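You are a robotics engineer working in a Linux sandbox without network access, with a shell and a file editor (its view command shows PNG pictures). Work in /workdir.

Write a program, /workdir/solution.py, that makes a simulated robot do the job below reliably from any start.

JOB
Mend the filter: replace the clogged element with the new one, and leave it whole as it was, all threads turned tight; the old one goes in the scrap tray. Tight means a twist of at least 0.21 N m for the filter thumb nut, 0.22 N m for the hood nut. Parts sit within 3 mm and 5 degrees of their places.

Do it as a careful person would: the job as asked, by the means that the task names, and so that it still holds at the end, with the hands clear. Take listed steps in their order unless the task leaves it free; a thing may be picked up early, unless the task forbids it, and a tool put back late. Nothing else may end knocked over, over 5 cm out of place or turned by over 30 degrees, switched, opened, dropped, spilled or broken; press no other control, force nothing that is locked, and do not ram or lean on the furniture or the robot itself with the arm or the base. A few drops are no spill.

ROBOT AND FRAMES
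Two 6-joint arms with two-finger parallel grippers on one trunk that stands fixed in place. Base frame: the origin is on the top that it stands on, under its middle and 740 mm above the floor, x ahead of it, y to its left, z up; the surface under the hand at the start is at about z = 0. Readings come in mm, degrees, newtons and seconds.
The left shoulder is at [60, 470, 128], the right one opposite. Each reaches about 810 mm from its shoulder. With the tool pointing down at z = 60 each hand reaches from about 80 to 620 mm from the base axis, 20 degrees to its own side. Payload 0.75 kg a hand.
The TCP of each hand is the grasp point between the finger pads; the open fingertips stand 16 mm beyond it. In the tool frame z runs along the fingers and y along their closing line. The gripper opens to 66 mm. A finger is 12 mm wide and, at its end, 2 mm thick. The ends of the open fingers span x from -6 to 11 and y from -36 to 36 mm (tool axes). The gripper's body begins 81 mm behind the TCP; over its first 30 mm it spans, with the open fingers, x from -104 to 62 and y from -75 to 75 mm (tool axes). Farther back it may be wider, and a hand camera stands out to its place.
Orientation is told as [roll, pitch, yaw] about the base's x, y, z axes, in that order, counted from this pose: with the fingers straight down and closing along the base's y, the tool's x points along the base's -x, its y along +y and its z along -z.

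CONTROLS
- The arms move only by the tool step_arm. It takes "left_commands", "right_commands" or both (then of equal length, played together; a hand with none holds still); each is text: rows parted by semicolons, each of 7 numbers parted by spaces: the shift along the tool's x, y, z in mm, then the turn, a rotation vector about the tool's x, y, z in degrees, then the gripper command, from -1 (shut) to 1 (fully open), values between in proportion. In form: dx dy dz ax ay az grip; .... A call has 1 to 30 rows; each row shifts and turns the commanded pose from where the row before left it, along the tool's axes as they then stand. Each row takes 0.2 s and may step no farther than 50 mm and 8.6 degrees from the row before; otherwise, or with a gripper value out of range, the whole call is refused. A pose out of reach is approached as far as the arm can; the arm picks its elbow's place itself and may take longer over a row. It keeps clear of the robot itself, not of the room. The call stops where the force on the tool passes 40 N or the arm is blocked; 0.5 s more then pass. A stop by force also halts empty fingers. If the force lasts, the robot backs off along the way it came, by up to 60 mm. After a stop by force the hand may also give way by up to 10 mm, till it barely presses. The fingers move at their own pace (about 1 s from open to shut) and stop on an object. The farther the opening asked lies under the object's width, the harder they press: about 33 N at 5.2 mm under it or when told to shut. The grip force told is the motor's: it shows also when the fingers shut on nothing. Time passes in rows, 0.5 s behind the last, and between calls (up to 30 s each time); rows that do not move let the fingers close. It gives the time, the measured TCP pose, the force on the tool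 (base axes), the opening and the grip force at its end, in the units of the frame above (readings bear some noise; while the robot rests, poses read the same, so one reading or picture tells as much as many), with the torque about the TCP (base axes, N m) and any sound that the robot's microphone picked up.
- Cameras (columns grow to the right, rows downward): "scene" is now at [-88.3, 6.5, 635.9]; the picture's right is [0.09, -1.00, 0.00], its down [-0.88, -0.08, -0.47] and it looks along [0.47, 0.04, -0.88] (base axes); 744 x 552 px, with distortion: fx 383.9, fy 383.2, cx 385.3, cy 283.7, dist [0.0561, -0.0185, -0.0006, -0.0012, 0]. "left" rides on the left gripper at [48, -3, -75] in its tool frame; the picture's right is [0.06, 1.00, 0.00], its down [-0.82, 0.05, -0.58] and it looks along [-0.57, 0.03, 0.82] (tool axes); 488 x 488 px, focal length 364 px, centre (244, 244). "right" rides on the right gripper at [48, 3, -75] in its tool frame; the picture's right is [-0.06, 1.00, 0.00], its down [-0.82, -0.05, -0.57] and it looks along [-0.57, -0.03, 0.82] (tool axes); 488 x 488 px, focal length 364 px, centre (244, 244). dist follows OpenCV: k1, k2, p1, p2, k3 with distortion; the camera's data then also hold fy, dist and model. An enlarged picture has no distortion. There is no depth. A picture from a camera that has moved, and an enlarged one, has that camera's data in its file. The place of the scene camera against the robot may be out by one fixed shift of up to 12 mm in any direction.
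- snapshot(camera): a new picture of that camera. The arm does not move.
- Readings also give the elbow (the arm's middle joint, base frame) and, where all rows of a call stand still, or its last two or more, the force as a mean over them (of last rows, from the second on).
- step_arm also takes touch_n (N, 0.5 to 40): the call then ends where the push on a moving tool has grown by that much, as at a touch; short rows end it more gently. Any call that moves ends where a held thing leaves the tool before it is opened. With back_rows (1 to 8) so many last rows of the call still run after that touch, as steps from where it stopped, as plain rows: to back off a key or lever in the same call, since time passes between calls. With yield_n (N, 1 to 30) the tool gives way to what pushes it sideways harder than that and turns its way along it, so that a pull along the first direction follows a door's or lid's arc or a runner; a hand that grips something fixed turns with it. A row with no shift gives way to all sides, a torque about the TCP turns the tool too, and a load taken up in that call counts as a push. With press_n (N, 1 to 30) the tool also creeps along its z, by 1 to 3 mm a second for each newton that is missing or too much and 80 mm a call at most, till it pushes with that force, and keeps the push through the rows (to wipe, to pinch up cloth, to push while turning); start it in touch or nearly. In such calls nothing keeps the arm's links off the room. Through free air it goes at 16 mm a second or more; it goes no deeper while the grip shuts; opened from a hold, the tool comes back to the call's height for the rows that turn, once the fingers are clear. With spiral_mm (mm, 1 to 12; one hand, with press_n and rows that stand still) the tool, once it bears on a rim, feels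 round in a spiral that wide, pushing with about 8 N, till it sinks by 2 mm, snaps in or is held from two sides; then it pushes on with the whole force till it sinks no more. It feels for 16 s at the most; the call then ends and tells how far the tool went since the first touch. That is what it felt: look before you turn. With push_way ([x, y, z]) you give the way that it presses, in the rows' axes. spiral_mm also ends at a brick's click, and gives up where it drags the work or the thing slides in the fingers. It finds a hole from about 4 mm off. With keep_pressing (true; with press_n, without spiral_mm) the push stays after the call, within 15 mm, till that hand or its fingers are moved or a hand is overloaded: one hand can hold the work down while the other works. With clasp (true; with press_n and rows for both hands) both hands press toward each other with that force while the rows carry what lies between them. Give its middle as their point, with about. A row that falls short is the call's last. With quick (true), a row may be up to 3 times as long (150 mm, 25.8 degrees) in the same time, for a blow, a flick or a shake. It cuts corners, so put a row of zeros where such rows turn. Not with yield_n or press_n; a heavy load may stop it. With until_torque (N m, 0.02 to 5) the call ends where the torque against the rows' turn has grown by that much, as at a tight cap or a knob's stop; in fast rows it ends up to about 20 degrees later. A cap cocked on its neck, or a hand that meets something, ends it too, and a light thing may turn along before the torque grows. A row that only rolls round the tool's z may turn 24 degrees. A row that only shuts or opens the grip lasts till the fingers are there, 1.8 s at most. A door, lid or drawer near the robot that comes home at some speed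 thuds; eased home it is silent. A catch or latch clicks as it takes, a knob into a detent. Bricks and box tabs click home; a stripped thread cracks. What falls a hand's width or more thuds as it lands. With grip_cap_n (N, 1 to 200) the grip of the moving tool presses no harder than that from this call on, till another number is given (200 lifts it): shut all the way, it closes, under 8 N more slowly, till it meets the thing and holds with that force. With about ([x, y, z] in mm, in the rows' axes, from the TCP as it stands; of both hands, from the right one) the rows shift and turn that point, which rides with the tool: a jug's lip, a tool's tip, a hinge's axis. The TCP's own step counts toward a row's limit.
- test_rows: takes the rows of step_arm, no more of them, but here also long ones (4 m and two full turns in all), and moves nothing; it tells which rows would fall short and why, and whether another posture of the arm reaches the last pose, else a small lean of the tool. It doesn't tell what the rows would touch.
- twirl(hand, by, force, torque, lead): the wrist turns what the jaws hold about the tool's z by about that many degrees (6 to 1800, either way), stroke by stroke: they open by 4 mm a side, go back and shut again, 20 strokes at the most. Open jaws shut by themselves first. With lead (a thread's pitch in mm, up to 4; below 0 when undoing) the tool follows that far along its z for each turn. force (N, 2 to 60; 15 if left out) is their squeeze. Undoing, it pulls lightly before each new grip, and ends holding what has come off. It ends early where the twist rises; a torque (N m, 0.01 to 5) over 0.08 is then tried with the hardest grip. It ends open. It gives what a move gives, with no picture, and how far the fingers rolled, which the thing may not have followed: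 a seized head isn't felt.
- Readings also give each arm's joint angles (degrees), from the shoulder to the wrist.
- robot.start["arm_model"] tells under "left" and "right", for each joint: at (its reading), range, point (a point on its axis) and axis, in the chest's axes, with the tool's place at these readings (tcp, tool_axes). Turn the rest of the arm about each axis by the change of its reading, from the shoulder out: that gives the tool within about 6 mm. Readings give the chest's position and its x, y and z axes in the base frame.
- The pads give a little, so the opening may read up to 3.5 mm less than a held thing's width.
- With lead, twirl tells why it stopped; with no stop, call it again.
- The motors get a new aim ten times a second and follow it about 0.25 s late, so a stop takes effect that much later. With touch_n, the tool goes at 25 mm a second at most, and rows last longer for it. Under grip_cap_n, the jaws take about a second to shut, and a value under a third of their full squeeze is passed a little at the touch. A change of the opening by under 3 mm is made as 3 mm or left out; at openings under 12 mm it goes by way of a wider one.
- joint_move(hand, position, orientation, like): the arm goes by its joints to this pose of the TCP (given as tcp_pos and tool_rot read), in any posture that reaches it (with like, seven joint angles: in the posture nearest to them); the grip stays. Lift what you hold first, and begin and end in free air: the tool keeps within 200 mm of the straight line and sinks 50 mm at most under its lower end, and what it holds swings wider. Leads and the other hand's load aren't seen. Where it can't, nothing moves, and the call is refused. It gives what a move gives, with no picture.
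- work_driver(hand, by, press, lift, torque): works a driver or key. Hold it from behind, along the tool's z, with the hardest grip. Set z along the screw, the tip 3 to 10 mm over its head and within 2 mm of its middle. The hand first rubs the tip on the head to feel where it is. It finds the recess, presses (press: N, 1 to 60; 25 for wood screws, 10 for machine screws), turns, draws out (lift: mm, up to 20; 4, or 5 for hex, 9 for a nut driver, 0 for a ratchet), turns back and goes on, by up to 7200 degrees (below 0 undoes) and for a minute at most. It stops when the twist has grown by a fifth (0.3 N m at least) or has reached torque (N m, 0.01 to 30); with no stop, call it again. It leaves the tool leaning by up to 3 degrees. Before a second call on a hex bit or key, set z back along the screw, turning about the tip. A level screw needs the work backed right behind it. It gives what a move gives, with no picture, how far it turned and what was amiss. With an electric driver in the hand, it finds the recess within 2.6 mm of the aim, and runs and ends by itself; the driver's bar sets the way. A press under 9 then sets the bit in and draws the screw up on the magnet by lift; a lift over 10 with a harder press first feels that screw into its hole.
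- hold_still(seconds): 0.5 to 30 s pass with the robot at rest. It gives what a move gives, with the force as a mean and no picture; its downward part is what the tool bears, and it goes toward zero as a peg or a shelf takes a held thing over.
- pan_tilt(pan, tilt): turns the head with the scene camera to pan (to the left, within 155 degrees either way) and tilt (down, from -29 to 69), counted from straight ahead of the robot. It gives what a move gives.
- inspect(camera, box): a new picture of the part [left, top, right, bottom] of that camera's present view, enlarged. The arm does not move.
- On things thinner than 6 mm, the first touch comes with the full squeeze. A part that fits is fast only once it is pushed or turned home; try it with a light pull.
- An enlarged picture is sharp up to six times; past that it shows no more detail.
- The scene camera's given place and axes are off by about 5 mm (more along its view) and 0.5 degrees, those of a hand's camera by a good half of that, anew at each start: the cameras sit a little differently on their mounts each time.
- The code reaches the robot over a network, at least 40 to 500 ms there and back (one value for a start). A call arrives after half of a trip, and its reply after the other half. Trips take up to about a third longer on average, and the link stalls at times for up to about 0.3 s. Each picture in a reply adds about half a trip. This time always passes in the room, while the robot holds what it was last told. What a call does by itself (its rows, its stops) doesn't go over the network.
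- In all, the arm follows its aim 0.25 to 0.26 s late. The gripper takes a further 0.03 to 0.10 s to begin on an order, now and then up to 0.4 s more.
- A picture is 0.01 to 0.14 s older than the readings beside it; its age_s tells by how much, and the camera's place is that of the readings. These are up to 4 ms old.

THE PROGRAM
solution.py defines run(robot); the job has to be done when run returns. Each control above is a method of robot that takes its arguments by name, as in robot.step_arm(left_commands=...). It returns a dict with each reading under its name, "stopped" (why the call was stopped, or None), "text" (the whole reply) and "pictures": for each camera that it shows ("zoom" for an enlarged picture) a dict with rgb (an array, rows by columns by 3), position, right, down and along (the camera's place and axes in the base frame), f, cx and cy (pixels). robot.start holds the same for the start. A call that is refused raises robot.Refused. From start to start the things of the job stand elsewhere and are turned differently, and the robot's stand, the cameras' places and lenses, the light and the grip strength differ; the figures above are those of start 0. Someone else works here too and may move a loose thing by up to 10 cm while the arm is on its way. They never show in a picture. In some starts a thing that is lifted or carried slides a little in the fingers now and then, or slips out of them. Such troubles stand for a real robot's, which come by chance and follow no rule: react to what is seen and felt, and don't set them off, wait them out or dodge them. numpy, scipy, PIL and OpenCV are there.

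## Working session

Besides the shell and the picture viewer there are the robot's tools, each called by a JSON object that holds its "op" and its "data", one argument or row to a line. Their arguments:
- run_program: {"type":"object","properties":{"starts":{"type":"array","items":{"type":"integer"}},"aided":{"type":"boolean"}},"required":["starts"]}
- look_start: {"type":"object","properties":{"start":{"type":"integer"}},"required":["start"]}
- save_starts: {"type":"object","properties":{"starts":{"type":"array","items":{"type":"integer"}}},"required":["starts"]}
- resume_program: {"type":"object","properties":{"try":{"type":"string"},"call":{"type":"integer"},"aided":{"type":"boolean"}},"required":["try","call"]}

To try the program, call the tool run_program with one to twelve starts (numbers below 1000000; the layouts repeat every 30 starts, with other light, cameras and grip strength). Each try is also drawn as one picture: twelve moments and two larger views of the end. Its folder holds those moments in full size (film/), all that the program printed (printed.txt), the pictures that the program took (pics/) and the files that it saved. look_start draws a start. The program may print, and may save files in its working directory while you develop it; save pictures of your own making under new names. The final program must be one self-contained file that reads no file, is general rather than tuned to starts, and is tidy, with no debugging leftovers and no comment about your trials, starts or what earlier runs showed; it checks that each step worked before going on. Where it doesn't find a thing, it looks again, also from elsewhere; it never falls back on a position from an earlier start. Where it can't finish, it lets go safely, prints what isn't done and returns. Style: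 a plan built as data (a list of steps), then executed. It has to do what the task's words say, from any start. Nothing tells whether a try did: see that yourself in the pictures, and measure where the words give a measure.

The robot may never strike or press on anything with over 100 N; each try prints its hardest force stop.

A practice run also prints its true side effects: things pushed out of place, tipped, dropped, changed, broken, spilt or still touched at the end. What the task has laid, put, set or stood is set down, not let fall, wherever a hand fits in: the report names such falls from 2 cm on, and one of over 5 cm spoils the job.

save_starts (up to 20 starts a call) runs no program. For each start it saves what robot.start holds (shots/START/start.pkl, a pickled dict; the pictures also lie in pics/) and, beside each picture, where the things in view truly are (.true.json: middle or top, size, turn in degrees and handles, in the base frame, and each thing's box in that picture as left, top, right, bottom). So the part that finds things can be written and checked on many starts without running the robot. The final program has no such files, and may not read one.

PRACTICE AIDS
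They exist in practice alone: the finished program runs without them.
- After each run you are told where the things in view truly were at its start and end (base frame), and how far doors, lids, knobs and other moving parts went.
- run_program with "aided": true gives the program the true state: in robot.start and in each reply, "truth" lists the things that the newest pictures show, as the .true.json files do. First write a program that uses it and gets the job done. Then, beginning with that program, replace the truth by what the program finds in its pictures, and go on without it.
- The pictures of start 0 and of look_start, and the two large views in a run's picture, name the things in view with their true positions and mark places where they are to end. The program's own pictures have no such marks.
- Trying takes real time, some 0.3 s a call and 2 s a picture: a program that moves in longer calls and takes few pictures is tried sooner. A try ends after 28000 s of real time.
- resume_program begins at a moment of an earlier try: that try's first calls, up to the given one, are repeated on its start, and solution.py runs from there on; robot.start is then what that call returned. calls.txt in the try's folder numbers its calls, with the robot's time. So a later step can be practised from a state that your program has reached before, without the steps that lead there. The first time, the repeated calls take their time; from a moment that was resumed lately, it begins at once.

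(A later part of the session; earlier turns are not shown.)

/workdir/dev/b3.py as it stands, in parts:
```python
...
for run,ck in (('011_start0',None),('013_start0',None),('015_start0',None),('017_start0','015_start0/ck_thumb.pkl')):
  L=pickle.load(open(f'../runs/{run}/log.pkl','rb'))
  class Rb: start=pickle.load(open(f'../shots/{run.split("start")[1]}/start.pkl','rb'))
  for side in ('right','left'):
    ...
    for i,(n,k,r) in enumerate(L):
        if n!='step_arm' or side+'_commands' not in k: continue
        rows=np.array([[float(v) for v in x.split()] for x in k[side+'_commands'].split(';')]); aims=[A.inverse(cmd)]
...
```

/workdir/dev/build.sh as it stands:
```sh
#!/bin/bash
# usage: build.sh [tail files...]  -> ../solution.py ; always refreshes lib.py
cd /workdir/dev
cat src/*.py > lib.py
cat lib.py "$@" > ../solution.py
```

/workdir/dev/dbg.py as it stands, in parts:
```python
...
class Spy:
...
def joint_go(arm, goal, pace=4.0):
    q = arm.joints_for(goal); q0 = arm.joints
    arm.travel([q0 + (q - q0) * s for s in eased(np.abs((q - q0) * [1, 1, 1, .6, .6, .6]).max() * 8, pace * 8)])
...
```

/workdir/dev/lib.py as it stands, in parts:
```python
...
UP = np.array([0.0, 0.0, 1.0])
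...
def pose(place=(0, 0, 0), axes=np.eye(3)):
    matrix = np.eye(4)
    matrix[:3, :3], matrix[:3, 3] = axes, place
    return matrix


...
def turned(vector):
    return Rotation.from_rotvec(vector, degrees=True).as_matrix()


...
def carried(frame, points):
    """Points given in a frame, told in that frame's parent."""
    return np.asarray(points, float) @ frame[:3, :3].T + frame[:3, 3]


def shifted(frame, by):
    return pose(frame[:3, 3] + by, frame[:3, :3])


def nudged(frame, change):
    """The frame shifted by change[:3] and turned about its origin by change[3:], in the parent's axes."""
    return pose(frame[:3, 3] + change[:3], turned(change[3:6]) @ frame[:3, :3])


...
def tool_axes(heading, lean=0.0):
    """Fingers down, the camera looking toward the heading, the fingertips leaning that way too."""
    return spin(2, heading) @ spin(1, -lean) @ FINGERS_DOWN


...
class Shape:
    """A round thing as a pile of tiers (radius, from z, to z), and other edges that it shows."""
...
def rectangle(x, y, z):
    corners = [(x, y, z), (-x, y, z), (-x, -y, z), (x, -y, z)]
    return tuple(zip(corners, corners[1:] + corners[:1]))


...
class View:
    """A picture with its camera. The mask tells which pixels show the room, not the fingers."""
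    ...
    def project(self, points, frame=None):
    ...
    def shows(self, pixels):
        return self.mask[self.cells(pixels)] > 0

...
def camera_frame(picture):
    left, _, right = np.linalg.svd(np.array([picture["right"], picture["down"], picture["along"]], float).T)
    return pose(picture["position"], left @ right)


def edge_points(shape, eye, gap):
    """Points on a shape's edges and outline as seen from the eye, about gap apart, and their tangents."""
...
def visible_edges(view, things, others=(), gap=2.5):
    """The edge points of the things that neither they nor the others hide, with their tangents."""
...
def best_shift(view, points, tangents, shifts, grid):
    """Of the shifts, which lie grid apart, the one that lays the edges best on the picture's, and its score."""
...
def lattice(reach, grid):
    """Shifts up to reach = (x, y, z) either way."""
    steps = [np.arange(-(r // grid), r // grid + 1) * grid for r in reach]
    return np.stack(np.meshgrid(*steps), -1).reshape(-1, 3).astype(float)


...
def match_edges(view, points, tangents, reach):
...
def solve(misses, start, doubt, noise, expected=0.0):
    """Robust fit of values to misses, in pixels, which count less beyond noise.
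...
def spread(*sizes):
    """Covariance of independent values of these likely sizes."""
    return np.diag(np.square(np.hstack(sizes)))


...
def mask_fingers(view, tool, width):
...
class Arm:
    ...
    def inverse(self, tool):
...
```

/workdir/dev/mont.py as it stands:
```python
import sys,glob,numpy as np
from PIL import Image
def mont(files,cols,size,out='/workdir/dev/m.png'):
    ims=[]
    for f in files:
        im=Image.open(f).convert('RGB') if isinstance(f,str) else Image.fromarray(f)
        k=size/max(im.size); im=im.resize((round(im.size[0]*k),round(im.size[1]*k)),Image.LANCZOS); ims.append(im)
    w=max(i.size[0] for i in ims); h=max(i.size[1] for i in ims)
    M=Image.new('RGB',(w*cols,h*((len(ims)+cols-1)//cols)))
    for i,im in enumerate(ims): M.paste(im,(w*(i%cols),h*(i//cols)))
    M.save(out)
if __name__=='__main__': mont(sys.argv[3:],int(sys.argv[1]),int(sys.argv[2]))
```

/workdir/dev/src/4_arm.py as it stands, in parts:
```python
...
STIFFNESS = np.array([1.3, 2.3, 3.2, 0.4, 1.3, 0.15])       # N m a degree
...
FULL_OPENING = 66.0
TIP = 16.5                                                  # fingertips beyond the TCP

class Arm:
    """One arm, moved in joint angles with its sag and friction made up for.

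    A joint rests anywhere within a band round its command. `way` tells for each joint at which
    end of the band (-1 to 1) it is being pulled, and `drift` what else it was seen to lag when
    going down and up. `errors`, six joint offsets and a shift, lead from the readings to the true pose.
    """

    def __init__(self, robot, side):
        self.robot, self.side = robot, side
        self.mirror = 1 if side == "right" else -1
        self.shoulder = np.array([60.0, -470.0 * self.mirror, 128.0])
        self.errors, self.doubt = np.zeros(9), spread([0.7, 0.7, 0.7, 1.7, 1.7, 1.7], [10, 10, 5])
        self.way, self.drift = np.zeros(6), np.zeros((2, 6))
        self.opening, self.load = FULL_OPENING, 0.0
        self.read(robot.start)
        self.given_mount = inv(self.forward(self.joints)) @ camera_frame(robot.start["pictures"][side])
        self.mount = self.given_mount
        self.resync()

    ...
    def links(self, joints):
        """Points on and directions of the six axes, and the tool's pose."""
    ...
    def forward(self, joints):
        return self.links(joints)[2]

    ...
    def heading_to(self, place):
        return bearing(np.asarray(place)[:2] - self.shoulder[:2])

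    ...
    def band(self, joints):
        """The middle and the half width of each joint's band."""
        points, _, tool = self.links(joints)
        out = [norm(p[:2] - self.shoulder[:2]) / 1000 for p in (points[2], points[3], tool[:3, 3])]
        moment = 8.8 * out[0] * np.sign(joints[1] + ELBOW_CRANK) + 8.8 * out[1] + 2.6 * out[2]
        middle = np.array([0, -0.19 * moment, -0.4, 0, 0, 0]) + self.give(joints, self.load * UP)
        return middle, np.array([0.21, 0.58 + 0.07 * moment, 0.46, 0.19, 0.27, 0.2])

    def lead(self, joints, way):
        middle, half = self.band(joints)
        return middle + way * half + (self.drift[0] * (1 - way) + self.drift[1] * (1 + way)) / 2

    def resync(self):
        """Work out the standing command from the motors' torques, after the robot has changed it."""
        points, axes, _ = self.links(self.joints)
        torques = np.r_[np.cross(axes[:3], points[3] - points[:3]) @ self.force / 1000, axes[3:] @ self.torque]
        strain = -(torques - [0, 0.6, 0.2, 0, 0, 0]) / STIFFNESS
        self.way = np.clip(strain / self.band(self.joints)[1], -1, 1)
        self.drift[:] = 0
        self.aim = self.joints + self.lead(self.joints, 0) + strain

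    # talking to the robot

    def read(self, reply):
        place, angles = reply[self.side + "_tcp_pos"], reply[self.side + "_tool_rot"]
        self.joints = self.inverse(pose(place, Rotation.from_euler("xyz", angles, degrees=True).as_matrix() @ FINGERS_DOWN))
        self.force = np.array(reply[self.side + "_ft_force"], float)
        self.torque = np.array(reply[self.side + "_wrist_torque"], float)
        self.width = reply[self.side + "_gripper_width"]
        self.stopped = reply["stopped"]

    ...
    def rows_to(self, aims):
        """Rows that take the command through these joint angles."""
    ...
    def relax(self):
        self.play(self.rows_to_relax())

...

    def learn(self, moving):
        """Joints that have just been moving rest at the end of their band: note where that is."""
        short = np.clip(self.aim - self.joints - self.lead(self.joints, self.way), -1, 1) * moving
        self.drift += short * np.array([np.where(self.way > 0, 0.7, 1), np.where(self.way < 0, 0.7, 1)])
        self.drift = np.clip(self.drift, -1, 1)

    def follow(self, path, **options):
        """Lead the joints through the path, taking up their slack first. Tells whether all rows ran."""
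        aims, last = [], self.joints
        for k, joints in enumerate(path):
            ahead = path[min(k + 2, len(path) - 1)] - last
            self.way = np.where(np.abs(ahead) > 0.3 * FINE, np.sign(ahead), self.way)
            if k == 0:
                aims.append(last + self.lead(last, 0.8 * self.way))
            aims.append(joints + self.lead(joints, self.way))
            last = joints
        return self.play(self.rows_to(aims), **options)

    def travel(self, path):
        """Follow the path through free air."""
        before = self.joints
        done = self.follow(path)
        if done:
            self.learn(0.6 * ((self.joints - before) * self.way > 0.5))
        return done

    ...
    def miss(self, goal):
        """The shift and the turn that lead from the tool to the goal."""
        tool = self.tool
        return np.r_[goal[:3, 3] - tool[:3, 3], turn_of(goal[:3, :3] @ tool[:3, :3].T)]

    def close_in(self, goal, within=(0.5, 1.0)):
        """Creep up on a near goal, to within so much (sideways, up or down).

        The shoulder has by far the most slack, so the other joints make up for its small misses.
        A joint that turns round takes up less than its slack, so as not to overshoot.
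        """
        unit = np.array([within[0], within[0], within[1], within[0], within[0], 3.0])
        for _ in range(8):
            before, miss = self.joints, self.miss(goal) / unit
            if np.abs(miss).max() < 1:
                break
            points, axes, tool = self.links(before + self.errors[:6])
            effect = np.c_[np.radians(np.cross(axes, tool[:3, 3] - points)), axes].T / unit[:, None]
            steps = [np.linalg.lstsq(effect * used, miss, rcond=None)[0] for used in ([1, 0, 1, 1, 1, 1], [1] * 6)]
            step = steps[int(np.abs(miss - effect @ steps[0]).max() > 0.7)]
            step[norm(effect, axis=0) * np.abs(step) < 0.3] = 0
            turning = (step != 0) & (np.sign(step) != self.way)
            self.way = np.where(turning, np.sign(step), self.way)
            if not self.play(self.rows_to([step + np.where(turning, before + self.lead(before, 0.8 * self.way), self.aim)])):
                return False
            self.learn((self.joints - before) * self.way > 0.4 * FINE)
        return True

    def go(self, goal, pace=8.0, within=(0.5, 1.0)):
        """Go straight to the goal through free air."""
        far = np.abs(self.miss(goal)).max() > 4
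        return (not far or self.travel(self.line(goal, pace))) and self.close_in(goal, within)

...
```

```bash
cd /workdir/dev && python3 - <<'E'
import re
s=open('src/4_arm.py').read()
s=s.replace('''    end of the band (-1 to 1) it is being pulled, and `drift` what else it was seen to lag when
    going down and up. `errors`, six joint offsets and a shift, lead from the readings to the true pose.''','''    end of the band (-1 to 1) it is being pulled, and `aim` where the command is reckoned to stand.
    `errors`, six joint offsets and a shift, lead from the readings to the true pose.''')
s=s.replace("self.way, self.drift = np.zeros(6), np.zeros((2, 6))","self.way, self.slack = np.zeros(6), np.ones(6)")
s=s.replace("return middle, np.array([0.21, 0.58 + 0.07 * moment, 0.46, 0.19, 0.27, 0.2])","return middle, self.slack * [0.23, 0.58 + 0.08 * moment, 0.46, 0.2, 0.25, 0.2]")
a=s.index("    def lead(self"); b=s.index("    # talking to the robot")
s=s[:a]+'''    def lead(self, joints, way):
        middle, half = self.band(joints)
        return middle + way * half

    def strain(self):
        """How far the command stands from the middle of each band, by the motors' torques in free air."""
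        points, axes, _ = self.links(self.joints)
        torques = np.r_[np.cross(axes[:3], points[3] - points[:3]) @ self.force / 1000, axes[3:] @ self.torque]
        return ([0, 0.8, 0, 0, 0, 0] - torques) / STIFFNESS

    def resync(self):
        """Work out the standing command anew, after the robot has changed it."""
        self.way = np.clip(self.strain() / self.band(self.joints)[1], -1, 1)
        self.aim = self.joints + self.lead(self.joints, 0) + self.strain()

    def learn(self, moving):
        """Correct the reckoning in free air. Joints that have just been moving rest at the end of their band."""
        middle, half = self.band(self.joints)
        self.aim = self.aim + 0.3 * (self.joints + middle + self.strain() - self.aim)
        self.slack = np.clip(self.slack * (1 + 0.08 * moving * (self.strain() * self.way / half - 1)), 0.5, 1.6)

'''+s[b:]
a=s.index("    def learn(self, moving):\n        \"\"\"Joints that have just"); b=s.index("    def follow(self")
s=s[:a]+s[b:]
s=s.replace("self.learn(0.6 * ((self.joints - before) * self.way > 0.5))","self.learn((self.joints - before) * self.way > 0.5)")
s=s.replace("within=(0.5, 1.0)","within=(0.7, 1.2)")
s=s.replace("self.rows_to([step + np.where","self.rows_to([GAIN * step + np.where").replace("TIP = 16.5 ","GAIN = 0.8\nTIP = 16.5 ")
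open('src/4_arm.py','w').write(s)
E
cat > x5.py <<'E'
def run(robot):
    robot = Spy(robot); rng = np.random.default_rng(1)
    for side in ("right", "left"):
        A = Arm(robot, side); m = A.mirror
        joint_go(A, pose((300, -470 * m, 250), tool_axes(0, 0))); A.relax()
    for side in ("right", "left")[:1]:
        A = Arm(robot, side); res = []
        for c in ((270, 0), (170, -120), (300, -300)):
            h = A.heading_to(c)
            joint_go(A, pose((*c, 235), tool_axes(h)))
            for k in range(12):
                top = pose((c[0] + rng.normal() * 3, c[1] + rng.normal() * 3, 240), tool_axes(h))
                g = shifted(top, -UP * rng.uniform(15, 40))
                if k % 2: g = shifted(A.tool, rng.normal(size=3) * [2, 2, 1])
                else: A.go(top, 8, (3, 3))
                n = len(robot.log); A.go(g, 6); n = len(robot.log) - n
                res.append(np.r_[n, A.miss(g)])
            print(c, A.slack, [int(r[0]) for r in res[-12:]], np.abs(res[-12:]).max(0))
    pickle.dump(robot.log, open("log.pkl", "wb"))
E
./build.sh dbg.py x5.py
```

```text
(no output)
```

{"op": "run_program", "data": {
  "starts": [0,7,14]
}}

```text
start 0: the program ran to its end; ended at 297 s after 167 calls; force stops 1, the hardest at 46 N; side effects: none; picture: runs/018_start0/film.png
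truly, at the start (base frame, mm): new element middle [269.0, -170.0, 23.0], turned -55.0 degrees; baffle disc middle [270.0, 0.0, 78.0], turned -90.0 degrees; charcoal cartridge middle [270.0, 0.0, 92.0], turned -90.0 degrees; filter hood middle [270.0, 0.0, 85.0], turned -90.0 degrees; hood nut middle [270.0, 0.0, 160.0], turned -90.0 degrees; clogged element middle [270.0, 0.0, 51.0], turned -90.0 degrees; scrap tray top [167.0, 188.0, 4.0], turned -63.0 degrees; scrap tray middle [167.0, 188.0, 15.0], turned -63.0 degrees; filter leaflet middle [611.0, -2.0, 133.0], turned -93.0 degrees
truly, at the end (base frame, mm): new element middle [269.0, -170.0, 23.0], turned -55.0 degrees; baffle disc middle [270.0, 0.0, 78.0], turned -90.0 degrees; charcoal cartridge middle [270.0, 0.0, 92.0], turned -90.0 degrees; filter hood middle [270.0, 0.0, 85.0], turned -90.0 degrees; hood nut middle [270.0, 0.0, 160.0], turned -90.0 degrees; clogged element middle [270.0, 0.0, 51.0], turned -90.0 degrees; scrap tray top [167.0, 188.0, 4.0], turned -63.0 degrees; scrap tray middle [167.0, 188.0, 15.0], turned -63.0 degrees
(270, 0) [0.87 0.75 0.77 0.81 0.96 1.01] [10, 7, 11, 1, 3, 5, 6, 2, 2, 8, 2, 3] [ 11.   130.34 302.26 185.4    5.14   1.99   0.58]
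(170, -120) [0.93 0.84 1.46 0.89 1.14 1.  ] [2, 0, 1, 2, 3, 1, 6, 1, 4, 4, 4, 2] [6.   0.7  0.42 1.05 0.47 0.25 0.7 ]
(300, -300) [0.79 0.97 1.36 0.93 1.18 0.89] [3, 1, 3, 6, 1, 2, 2, 2, 2, 1, 3, 3] [6.   0.64 0.57 1.01 0.25 0.38 0.8 ]

start 7: the program ran to its end; ended at 223 s after 160 calls; force stops 0; side effects: none; picture: runs/018_start7/film.png
truly, at the start (base frame, mm): new element middle [123.0, -226.0, 23.0], turned -30.0 degrees; baffle disc middle [170.0, -50.0, 78.0], turned -90.0 degrees; charcoal cartridge middle [170.0, -50.0, 92.0], turned -90.0 degrees; filter hood middle [170.0, -50.0, 85.0], turned -90.0 degrees; hood nut middle [170.0, -50.0, 160.0], turned -90.0 degrees; clogged element middle [170.0, -50.0, 51.0], turned -90.0 degrees; scrap tray top [274.0, 130.0, 4.0], turned -84.0 degrees; filter leaflet middle [494.0, 13.0, 133.0], turned -99.0 degrees
truly, at the end (base frame, mm): new element middle [123.0, -227.0, 23.0], turned -31.0 degrees; baffle disc middle [170.0, -50.0, 78.0], turned -90.0 degrees; charcoal cartridge middle [170.0, -50.0, 92.0], turned -90.0 degrees; filter hood middle [170.0, -50.0, 85.0], turned -90.0 degrees; hood nut middle [170.0, -50.0, 160.0], turned -9.0 degrees; clogged element middle [170.0, -50.0, 51.0], turned -90.0 degrees; scrap tray top [274.0, 130.0, 4.0], turned -84.0 degrees; filter leaflet middle [494.0, 13.0, 133.0], turned -99.0 degrees; scrap tray middle [274.0, 130.0, 15.0], turned -84.0 degrees
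(270, 0) [0.9  0.87 0.54 0.96 0.95 0.88] [10, 8, 9, 4, 1, 9, 6, 2, 2, 8, 5, 3] [ 10.    44.44 102.36  62.5    0.27   0.33   0.48]
(170, -120) [0.89 0.87 1.08 0.95 0.99 0.91] [3, 0, 1, 2, 1, 1, 1, 4, 1, 1, 2, 2] [4.   0.63 0.53 1.12 0.29 0.48 0.5 ]
(300, -300) [0.92 0.81 1.16 0.63 1.03 1.  ] [3, 2, 3, 2, 5, 1, 2, 1, 6, 2, 2, 3] [6.   0.67 0.63 1.12 0.4  0.36 0.6 ]

start 14: the program ran to its end; ended at 755 s after 558 calls; force stops 0; side effects: none; picture: runs/018_start14/film.png
truly, at the start (base frame, mm): new element middle [363.0, -256.0, 23.0], turned -11.0 degrees; baffle disc middle [270.0, -100.0, 78.0], turned -90.0 degrees; charcoal cartridge middle [270.0, -100.0, 92.0], turned -90.0 degrees; filter hood middle [270.0, -100.0, 85.0], turned -90.0 degrees; hood nut middle [270.0, -100.0, 160.0], turned -90.0 degrees; clogged element middle [270.0, -100.0, 51.0], turned -90.0 degrees; scrap tray top [195.0, 157.0, 4.0], turned -89.0 degrees; filter leaflet middle [568.0, -169.0, 133.0], turned -84.0 degrees
truly, at the end (base frame, mm): new element middle [363.0, -256.0, 23.0], turned -11.0 degrees; baffle disc middle [270.0, -100.0, 78.0], turned -90.0 degrees; charcoal cartridge middle [270.0, -100.0, 92.0], turned -90.0 degrees; filter hood middle [270.0, -100.0, 85.0], turned -90.0 degrees; hood nut middle [270.0, -100.0, 160.0], turned -90.0 degrees; clogged element middle [270.0, -100.0, 51.0], turned -90.0 degrees; scrap tray top [195.0, 157.0, 4.0], turned -89.0 degrees; scrap tray middle [195.0, 157.0, 15.0], turned -89.0 degrees
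(270, 0) [0.82 0.5  1.52 0.99 0.5  0.71] [10, 8, 12, 8, 16, 9, 14, 6, 14, 8, 12, 8] [  16.    675.8  1001.63  447.36  100.03  153.85  113.15]
(170, -120) [0.74 0.5  1.16 0.5  0.65 1.12] [12, 0, 11, 8, 11, 8, 12, 8, 11, 4, 11, 8] [ 12.   404.8  154.22 105.28  44.55  12.45  46.87]
(300, -300) [1.31 0.5  1.55 0.97 0.77 1.12] [13, 8, 13, 7, 12, 8, 12, 8, 12, 8, 12, 9] [ 13.   528.83 301.54 181.84  52.09  51.89 106.92]
```

```bash
cd /workdir/dev && cat > b4.py <<'E'
import sys,pickle; from lib import *
np.set_printoptions(precision=1,suppress=True,linewidth=220,formatter={'float':lambda v:f'{v:6.1f}'})
run=sys.argv[1]; lo,hi=int(sys.argv[2]),int(sys.argv[3]); side='right'
L=pickle.load(open(f'../runs/{run}/log.pkl','rb'))
class Rb: start=pickle.load(open(f'../shots/{run.split("start")[1]}/start.pkl','rb'))
A=Arm(Rb,side); cmd=A.forward(A.aim)
for i,(n,k,r) in enumerate(L):
    if n!='step_arm' or side+'_commands' not in k: continue
    rows=np.array([[float(v) for v in x.split()] for x in k[side+'_commands'].split(';')]); c0=cmd
    for x in rows: cmd=cmd@pose(x[:3],turned(x[3:6]))
    A.read(r)
    if lo<=i+1<=hi: print(f'{i+1:3d} n{len(rows):2d} cmd',cmd[:3,3],'tcp',np.array(r['right_tcp_pos']),'q',A.joints,'F',A.force,r['stopped'] or '', r['text'][:90].replace('\n',' ') if 'reach' in r['text'] else '')
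E
python3 b4.py 018_start14 1 26; echo; python3 b4.py 018_start0 1 24
```

```text
  1 n21 cmd [ 298.1 -471.0  254.6] tcp [ 299.7 -470.5  250.4] q [  -0.1  -22.4  108.2   -0.0   94.3   -0.0] F [   9.7   -0.3    6.7]  
  2 n 1 cmd [ 299.9 -470.5  254.9] tcp [ 299.7 -470.4  250.2] q [  -0.2  -22.4  108.2    0.1   94.3   -0.1] F [   0.2    0.2   -3.0]  
  5 n19 cmd [ 283.6 -261.1  170.2] tcp [ 282.9 -262.4  169.1] q [  43.1   -9.8  112.3   -0.2   76.3  -22.6] F [  -0.2   -1.8    3.1]  
  6 n30 cmd [ 255.2 -281.5  150.6] tcp [ 253.0 -284.5  146.8] q [  43.9  -15.6  122.4   -0.1   72.1  -21.8] F [  -6.1   -7.0   -5.1]  
  7 n13 cmd [ 250.0 -196.9  175.0] tcp [ 248.2 -199.4  171.4] q [  55.4   -5.1  106.9   -0.3   77.3  -10.3] F [  -5.1   -9.7   -5.1]  
  8 n 3 cmd [ 155.9 -109.0  135.0] tcp [ 154.6 -117.1  132.0] q [  75.3    4.2  103.4   -0.6   72.9    9.5] F [  -2.2  -11.0   -1.1]  
  9 n 3 cmd [ 251.7 -148.0  166.8] tcp [ 248.7 -148.7  158.4] q [  59.8    4.2   98.2   -0.5   78.1   -6.3] F [  -4.3   -4.9   -5.7]  
 10 n 1 cmd [ 220.9 -132.5  163.8] tcp [ 223.4 -133.7  156.2] q [  63.9    4.3   98.6    0.3   77.2   -2.6] F [   4.6    9.3    2.8]  
 11 n 1 cmd [ 201.7 -131.2  158.2] tcp [ 203.8 -131.4  146.7] q [  66.9    4.1  100.8    0.1   76.0    1.3] F [   6.8   13.4    2.2]  
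 12 n 1 cmd [ 214.3 -151.8  158.1] tcp [ 212.6 -150.1  147.6] q [  64.6    1.1  104.2   -0.1   74.7   -1.1] F [   5.2   12.0    2.4]  
 13 n 1 cmd [ 200.6 -159.0  143.4] tcp [ 201.0 -159.4  133.7] q [  65.7   -0.6  109.1   -0.2   71.4   -0.0] F [   5.8   11.6    1.0]  
 14 n 1 cmd [ 189.7 -177.1  133.2] tcp [ 189.8 -176.4  124.5] q [  66.3   -3.7  114.6   -0.2   68.9    0.7] F [   5.1   10.7    2.2]  
 15 n 1 cmd [ 186.3 -200.9  116.2] tcp [ 184.8 -199.7  109.2] q [  65.3   -6.8  121.2   -0.2   65.3   -0.4] F [   3.9   11.9    0.5]  
 16 n30 cmd [ 143.2 -286.5   42.0] tcp [ 120.8 -337.1   17.9] q [  65.6  -24.9  158.7   -0.1   45.7   -0.2] F [   3.3    9.5   -0.5]  clock: 36.9 left_tcp_pos: [299.0, 472.2, 249.7] left_tool_rot: [0.1, 0.2, 0.6] left_ft_for
 17 n20 cmd [ 180.7 -197.6   95.3] tcp [ 158.3 -251.8   69.2] q [  65.8  -14.1  137.4   -0.1   55.6   -0.0] F [  -2.2   -9.1   -2.0]  
 18 n 2 cmd [ 201.5 -144.0  114.3] tcp [ 178.3 -200.5   86.3] q [  66.2   -5.3  124.5    0.2   60.5   -0.1] F [  -2.7   -8.5   -2.2]  
 19 n 1 cmd [ 209.8 -143.7  143.8] tcp [ 185.3 -197.5  108.8] q [  65.3   -5.2  119.6   -0.0   67.1   -0.6] F [  -0.3    0.0   -7.8]  
 20 n 1 cmd [ 206.7 -133.4  134.1] tcp [ 184.8 -188.1  110.1] q [  66.2   -5.3  119.4   -0.1   65.1    0.4] F [  -0.2   -4.1    1.8]  
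 21 n 1 cmd [ 209.1 -142.1  116.6] tcp [ 185.5 -194.0   94.9] q [  65.5   -5.0  122.2    0.1   61.8    0.2] F [  -0.5    1.2    6.5]  
 22 n 1 cmd [ 193.0 -163.7  116.8] tcp [ 173.4 -215.5   87.4] q [  66.1   -7.5  126.6   -0.1   61.9    0.4] F [   5.7    8.8   -0.6]  
 23 n 1 cmd [ 187.0 -188.6  109.3] tcp [ 165.6 -240.3   80.7] q [  65.3  -12.0  132.7    0.0   59.5    0.0] F [   3.5   10.4    0.3]  
 24 n 1 cmd [ 170.1 -205.4   77.7] tcp [ 151.8 -257.1   51.5] q [  66.4  -12.3  139.8    0.4   52.7   -0.1] F [   6.1    8.2   -0.7]  
 25 n 2 cmd [ 157.1 -265.0   89.4] tcp [ 136.6 -313.4   63.0] q [  64.0  -27.0  149.2   -0.1   56.8   -0.8] F [   3.9    9.7   -2.0]  
 26 n 1 cmd [ 159.6 -266.1   89.7] tcp [ 138.4 -316.3   63.1] q [  63.1  -27.4  149.4   -0.1   57.1   -1.6] F [   2.4    7.2   -3.2]  

  1 n25 cmd [ 298.1 -471.2  254.6] tcp [ 299.9 -472.4  250.2] q [  -0.7  -22.3  108.1    0.1   94.4   -0.2] F [  11.5    1.5    7.2]  
  2 n 1 cmd [ 300.1 -471.8  254.5] tcp [ 299.9 -473.0  250.0] q [  -0.8  -22.3  108.2    0.1   94.3   -0.4] F [   2.3    0.3    0.9]  
  5 n19 cmd [ 300.4 -367.8  167.6] tcp [ 299.0 -369.4  169.9] q [  22.5  -18.4  120.3    0.4   76.9  -42.8] F [   0.7   -1.2    6.9]  
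  6 n30 cmd [ 248.4 -466.2  124.7] tcp [ 247.0 -467.4  121.2] q [   0.3  -30.1  138.9    0.5   70.7  -64.8] F [  11.4   -0.9   -0.8]  
  7 n28 cmd [ 231.9 -267.2  164.8] tcp [ 230.2 -270.5  162.5] q [  49.7  -17.0  120.5   -0.2   76.1  -15.4] F [  -7.5   -7.4   -5.7]  
  8 n 6 cmd [  38.1 -120.0   64.7] tcp [  41.9 -126.2   60.7] q [  93.2    6.3  115.7   -0.4   58.6   27.6] F [   0.5  -12.5   -0.3]  
  9 n 7 cmd [ 252.6 -241.2  219.1] tcp [ 251.0 -239.7  206.4] q [  50.5  -10.7  106.0   -0.2   85.4  -15.3] F [  -1.2   -0.4   -9.0]  
 10 n 4 cmd [ 180.8 -118.9  121.8] tcp [ 181.6 -123.7  120.6] q [  70.6    4.5  105.3    0.1   69.6    4.6] F [  -3.4  -11.4   -2.6]  
 11 n 2 cmd [ 225.7 -158.3  161.3] tcp [ 222.4 -158.3  144.1] q [  62.4    1.4  104.6    0.1   75.1   -3.9] F [  -0.4   -0.2   -8.5]  
 12 n 1 cmd [ 205.6 -153.1  157.5] tcp [ 205.9 -152.8  146.5] q [  65.2   -0.1  105.9    0.1   73.8   -1.0] F [   7.4   14.1    2.9]  
 13 n 1 cmd [ 195.9 -157.5  140.8] tcp [ 196.0 -157.1  130.5] q [  66.5   -0.4  109.5   -0.0   70.8    0.3] F [   6.5   14.6    2.0]  
 14 n 1 cmd [ 197.5 -181.9  136.3] tcp [ 194.4 -179.8  127.1] q [  65.2   -3.9  114.3   -0.1   69.7    0.3] F [   5.7   13.0    1.9]  
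 15 n 1 cmd [ 184.2 -195.7  116.4] tcp [ 184.5 -195.9  109.2] q [  65.6   -6.2  120.6   -0.1   65.3    0.4] F [   6.3   11.6    0.3]  
 16 n30 cmd [ 146.8 -283.2   42.7] tcp [ 124.6 -336.1   17.6] q [  64.1  -24.2  158.3    0.2   45.4   -1.5] F [   4.6   12.0    1.9]  clock: 45.9 left_tcp_pos: [303.0, 469.7, 251.7] left_tool_rot: [0.2, -0.2, -0.5] left_ft_f
 17 n20 cmd [ 184.2 -196.1   95.9] tcp [ 160.0 -252.6   68.6] q [  65.1  -13.9  137.3    0.2   55.7   -0.5] F [  -4.7  -10.8   -3.0]  
 18 n 2 cmd [ 196.0 -140.0  117.7] tcp [ 172.9 -197.0   88.7] q [  67.7   -5.4  124.1   -0.2   60.9    2.2] F [  -2.9  -11.2   -2.9]  
 19 n 1 cmd [ 216.8 -143.3  143.2] tcp [ 190.2 -199.6  107.8] q [  64.4   -5.3  119.8   -0.1   66.7   -1.3] F [  -2.2   -2.9   -6.6]  
 20 n 1 cmd [ 204.3 -130.2  134.7] tcp [ 182.4 -188.1  107.0] q [  66.5   -5.0  119.7    0.1   64.8    0.2] F [  -3.3   -7.6    1.6]  
 21 n 1 cmd [ 209.5 -142.6  122.5] tcp [ 185.5 -194.6   95.1] q [  65.5   -5.0  122.2   -0.0   62.1    0.5] F [   1.1    4.9    4.6]  
 22 n 1 cmd [ 193.2 -163.5  122.1] tcp [ 172.2 -215.2   89.7] q [  66.2   -7.9  126.6    0.0   62.0    0.8] F [   6.1   11.9   -1.7]  
 23 n 1 cmd [ 189.1 -186.3  108.3] tcp [ 165.4 -238.4   77.0] q [  65.6  -10.9  132.5   -0.1   59.2   -0.2] F [   3.7   12.0    0.2]  
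 24 n 1 cmd [ 171.1 -209.5   89.9] tcp [ 150.5 -262.2   60.4] q [  66.6  -14.8  140.1   -0.1   54.5    0.1] F [   6.1   10.4   -1.0]  
```

```bash
cd /workdir/dev && python3 - <<'E'
s=open('src/4_arm.py').read()
s=s.replace("""        self.aim = self.aim + 0.3 * (self.joints + middle + self.strain() - self.aim)
""","""        error = self.joints + middle + self.strain() - self.aim
        self.aim = self.aim + error * (0.3 if np.abs(error).max() < 2 else 1)
""")
open('src/4_arm.py','w').write(s)
s=open('x5.py').read()
s=s.replace('''    for side in ("right", "left"):
        A = Arm(robot, side); m = A.mirror''','''    arms = [Arm(robot, s) for s in ("right", "left")]
    for A in arms:
        m = A.mirror''').replace('''    for side in ("right", "left")[:1]:
        A = Arm(robot, side); res = []''','''    for A in arms[:1]:
        res = []''').replace("((270, 0), (170, -120), (300, -300))","((170, 50), (100, -220), (330, -330))").replace("235","215").replace("240","220").replace("uniform(15, 40)","uniform(8, 20)")
open('x5.py','w').write(s)
E
./build.sh dbg.py x5.py
```

```text
(no output)
```

{"op": "run_program", "data": {
  "starts": [0,14]
}}

```text
start 0: the program ran to its end; ended at 240 s after 153 calls; force stops 0; side effects: none; picture: runs/019_start0/film.png
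truly, at the start (base frame, mm): new element middle [269.0, -170.0, 23.0], turned -55.0 degrees; baffle disc middle [270.0, 0.0, 78.0], turned -90.0 degrees; charcoal cartridge middle [270.0, 0.0, 92.0], turned -90.0 degrees; filter hood middle [270.0, 0.0, 85.0], turned -90.0 degrees; hood nut middle [270.0, 0.0, 160.0], turned -90.0 degrees; clogged element middle [270.0, 0.0, 51.0], turned -90.0 degrees; scrap tray top [167.0, 188.0, 4.0], turned -63.0 degrees; scrap tray middle [167.0, 188.0, 15.0], turned -63.0 degrees; filter leaflet middle [611.0, -2.0, 133.0], turned -93.0 degrees
truly, at the end (base frame, mm): new element middle [269.0, -170.0, 23.0], turned -55.0 degrees; baffle disc middle [270.0, 0.0, 78.0], turned -90.0 degrees; charcoal cartridge middle [270.0, 0.0, 92.0], turned -90.0 degrees; filter hood middle [270.0, 0.0, 85.0], turned -90.0 degrees; hood nut middle [270.0, 0.0, 160.0], turned -90.0 degrees; clogged element middle [270.0, 0.0, 51.0], turned -90.0 degrees; scrap tray top [167.0, 188.0, 4.0], turned -63.0 degrees; scrap tray middle [167.0, 188.0, 15.0], turned -63.0 degrees
(170, 50) [0.9  0.5  0.5  0.9  0.75 1.09] [9, 1, 4, 1, 6, 2, 3, 9, 9, 8, 3, 8] [ 9.    1.63  2.66 14.43  2.16  0.44  0.46]
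(100, -220) [0.68 0.66 1.31 0.83 1.14 0.93] [2, 0, 2, 1, 4, 2, 2, 1, 2, 3, 4, 2] [4.   0.63 0.43 1.12 0.39 0.2  0.7 ]
(330, -330) [0.73 0.87 1.33 0.83 1.12 0.85] [3, 2, 2, 3, 3, 4, 2, 3, 3, 4, 2, 4] [4.   0.53 0.64 1.02 0.41 0.4  0.8 ]

start 14: the program ran to its end; ended at 237 s after 154 calls; force stops 0; side effects: none; picture: runs/019_start14/film.png
truly, at the start (base frame, mm): new element middle [363.0, -256.0, 23.0], turned -11.0 degrees; baffle disc middle [270.0, -100.0, 78.0], turned -90.0 degrees; charcoal cartridge middle [270.0, -100.0, 92.0], turned -90.0 degrees; filter hood middle [270.0, -100.0, 85.0], turned -90.0 degrees; hood nut middle [270.0, -100.0, 160.0], turned -90.0 degrees; clogged element middle [270.0, -100.0, 51.0], turned -90.0 degrees; scrap tray top [195.0, 157.0, 4.0], turned -89.0 degrees; filter leaflet middle [568.0, -169.0, 133.0], turned -84.0 degrees
truly, at the end (base frame, mm): new element middle [363.0, -256.0, 23.0], turned -11.0 degrees; baffle disc middle [270.0, -100.0, 78.0], turned -90.0 degrees; charcoal cartridge middle [270.0, -100.0, 92.0], turned -90.0 degrees; filter hood middle [270.0, -100.0, 85.0], turned -90.0 degrees; hood nut middle [270.0, -100.0, 160.0], turned -90.0 degrees; clogged element middle [270.0, -100.0, 51.0], turned -90.0 degrees; scrap tray top [195.0, 157.0, 4.0], turned -89.0 degrees; filter leaflet middle [568.0, -169.0, 133.0], turned -84.0 degrees; scrap tray middle [195.0, 157.0, 15.0], turned -89.0 degrees
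(170, 50) [0.64 0.53 0.53 0.81 0.61 0.81] [9, 2, 9, 3, 5, 3, 2, 9, 6, 2, 2, 2] [9.   3.16 0.61 6.65 0.8  0.28 0.54]
(100, -220) [0.61 0.72 1.2  0.68 0.91 0.78] [2, 0, 1, 2, 3, 2, 2, 3, 3, 2, 3, 4] [4.   0.63 0.68 1.16 0.41 0.21 0.8 ]
(330, -330) [0.61 0.84 1.11 0.68 1.03 0.73] [2, 1, 2, 3, 2, 3, 3, 1, 2, 2, 2, 3] [3.   0.63 0.55 1.19 0.22 0.58 0.61]
```

```bash
cd /workdir/dev && cat runs 2>/dev/null; cat ../runs/017_start0/pics/461_right.json | head -c 900; echo; python3 mont.py 3 488 ../runs/017_start0/pics/{458,461,465}_right.png ../runs/017_start0/pics/{274,285,288}_right.png
```

```text
{"position": [331.2, -173.8, 211.8], "right": [-0.9545, -0.2923, 0.0587], "down": [-0.1166, 0.5471, 0.8289], "along": [-0.2744, 0.7844, -0.5563], "f": 363.5, "cx": 244.0, "cy": 244.0, "age_s": 0.105}
```

View /workdir/dev/m.png

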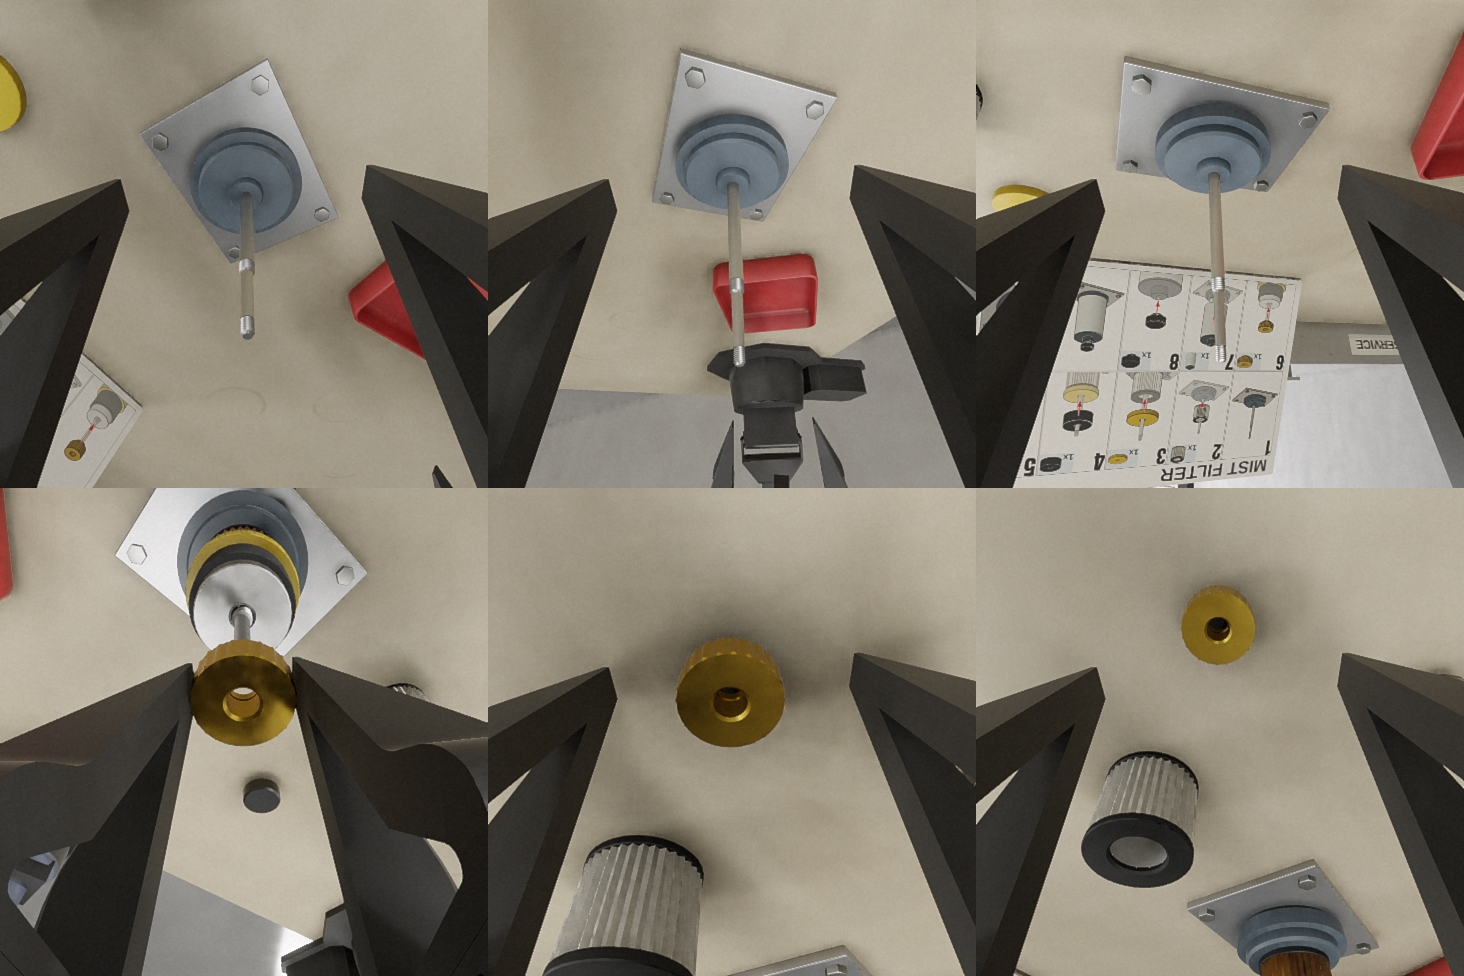

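```bash
cd /workdir/dev && cat > off.py <<'E'
"""offline helpers"""
import json, pickle, sys, glob
from lib import *
from PIL import Image
np.set_printoptions(precision=2, suppress=True, linewidth=200)
def arms(run):
    class Rb: start = pickle.load(open('../shots/0/start.pkl', 'rb'))
    out = {}
    for side, c in zip(("right", "left"), pickle.load(open(f'../runs/{run}/cal.pkl', 'rb'))):
        A = Arm(Rb, side); A.errors, A.doubt, A.mount, A.given_mount = c; out[side] = A
    return out
def pic(run, name):
    p = json.load(open(f'../runs/{run}/pics/{name}.json')); p['rgb'] = np.array(Image.open(f'../runs/{run}/pics/{name}.png').convert('RGB')); return p
def view(AA, run, name, width=66, side=None):
    p = pic(run, name); A = AA[side or name.split('_')[1]]
    A.joints = A.inverse(camera_frame(p) @ inv(A.given_mount)); v = View(p, A.tool @ A.mount); v.joints = A.joints; v.tool = A.tool
    if 'zoom' not in name: mask_fingers(v, A.tool, width)
    return v
def overlay(v, things, others=(), k=3, crop=True, pad=25):
    im = cv2.resize(v.rgb.astype(np.uint8), None, fx=k, fy=k, interpolation=cv2.INTER_CUBIC)
    pts, _ = visible_edges(v, things, others, 2.0); px = v.project(pts)
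    for (u, w), ok in zip(px, v.shows(px)):
        if abs(u) < 5000 and abs(w) < 5000: cv2.circle(im, (int(round((u + .5) * k - .5)), int(round((w + .5) * k - .5))), 1, (0, 255, 0) if ok else (255, 0, 0), -1)
    if crop:
        c = (px.min(0) + px.max(0)) / 2; r = (px.max(0) - px.min(0)).max() / 2 + pad
        return np.array(Image.fromarray(im).crop([int(x * k) for x in (c[0] - r, c[1] - r, c[0] + r, c[1] + r)]))
    return im
def sheet(ims, cols=3, size=480, name='m.png'):
    W = Image.new('RGB', (cols * size, size * ((len(ims) + cols - 1) // cols)))
    for i, im in enumerate(ims):
        I = Image.fromarray(im); s = size / max(I.size); W.paste(I.resize((int(I.size[0] * s), int(I.size[1] * s)), Image.LANCZOS), (i % cols * size, i // cols * size))
    W.save(name)
def bundle(make, p0, sig, obs, lee=(1.5, 1.5, 0.7, .3, .3, .3), reaches=(6, 4, 3, 2, 2, 1.5, 1.5)):
    """obs: list of (view, frame); make(p)->list of (shape, dz)"""
    n = len(p0); x = np.r_[p0, np.zeros(6 * len(obs))]; x0 = x.copy()
    doubt = spread(sig, *[lee] * len(obs))
    def things(x, i): return [(s, nudged(obs[i][1], x[n + 6 * i:n + 6 * i + 6]) @ pose(dz * UP)) for s, dz in make(x[:n])]
    for i, (v, f) in enumerate(obs):
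        x[n + 6 * i:n + 6 * i + 3] = best_shift(v, *visible_edges(v, things(x, i)), lattice((6, 6, 0), 1), 1)[0]; x0[n + 6 * i:n + 6 * i + 2] = x[n + 6 * i:n + 6 * i + 2]
    for reach in reaches:
        ms = []
        for i, (v, f) in enumerate(obs):
            pts, tg = visible_edges(v, things(x, i), (), 1.5); m = match_edges(v, pts, tg, reach)
            # derivative of each point wrt dims by nearest-neighbour of perturbed dense models
            from scipy.spatial import cKDTree
            D = []
            for j in range(n):
                y = x.copy(); y[j] += 0.02; eye = v.frame[:3, 3]
                dense = lambda z: np.vstack([carried(fr, edge_points(s, carried(inv(fr), eye), 1.5)[0]) for s, fr in things(z, i)])
                a, b = dense(x), dense(y)
                if len(a) != len(b): y[j] -= 0.04; b = dense(y); b = 2 * a - b if len(a) == len(b) else a
                D.append(((b - a) / 0.02)[cKDTree(a).query(m.points)[1]] if len(m.points) else np.zeros((0, 3)))
            ms.append((m, np.array(D), x.copy()))
        def misses(z):
            out = []
            for i, (m, D, at) in enumerate(ms):
                mv = nudged(obs[i][1], z[n + 6 * i:n + 6 * i + 6]) @ inv(nudged(obs[i][1], at[n + 6 * i:n + 6 * i + 6]))
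                P = carried(mv, m.points + np.tensordot(z[:n] - at[:n], D, 1))
                out.append(((m.view.project(P) - m.spots) * m.normals).sum(1))
            return np.concatenate(out)
        x, cov = solve(misses, x, doubt, reach / 4, x0)
    r = misses(x); print('dims', x[:n], '\n  +-', np.sqrt(np.diag(cov))[:n], 'inl', (np.abs(r) < .9).sum() / sum(m.sought for m, _, _ in ms)); print(x[n:].reshape(-1, 6))
    return [overlay(v, things(x, i)) for i, (v, f) in enumerate(obs)]
E
cat > c1.py <<'E'
from off import *
R='017_start0'; AA=arms(R); F=pose((270,0,0))
obs=[(view(AA,R,n),F) for n in ('458_right','461_right','465_right','453_left','439_left')]
mk=lambda p:[(Shape('b',((p[0],6,p[1]),(p[2],p[1],p[3]),(p[4],p[3],p[5]),(p[6],p[5],p[7]),(p[8],p[7],p[9])),lines=rectangle(p[10],p[11],6)),0)]
sheet(bundle(mk,[40,20,32,28,11.5,33,4,118,3,156,50,65],[1,.1,1,.1,2,2,.5,3,.5,3,.2,.2],obs))
E
python3 c1.py
```

```text
dims [ 40.    19.99  32.15  28.21  11.71  34.69   3.94 116.62   2.9  156.01  49.7   65.01] 
  +- [0.06 0.06 0.06 0.06 0.08 0.15 0.04 0.21 0.05 0.25 0.07 0.09] inl 0.7971745711402624
[[ 0.2  -0.15 -0.19  0.22 -0.16 -0.18]
 [-0.81  0.09 -0.01  0.32  0.14  0.04]
 [ 0.75 -0.93  0.07  0.07 -0.11 -0.08]
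 [ 1.71  0.14 -0.02 -0.02  0.1   0.4 ]
 [ 1.66  0.35  0.17 -0.08  0.06  0.45]]
```

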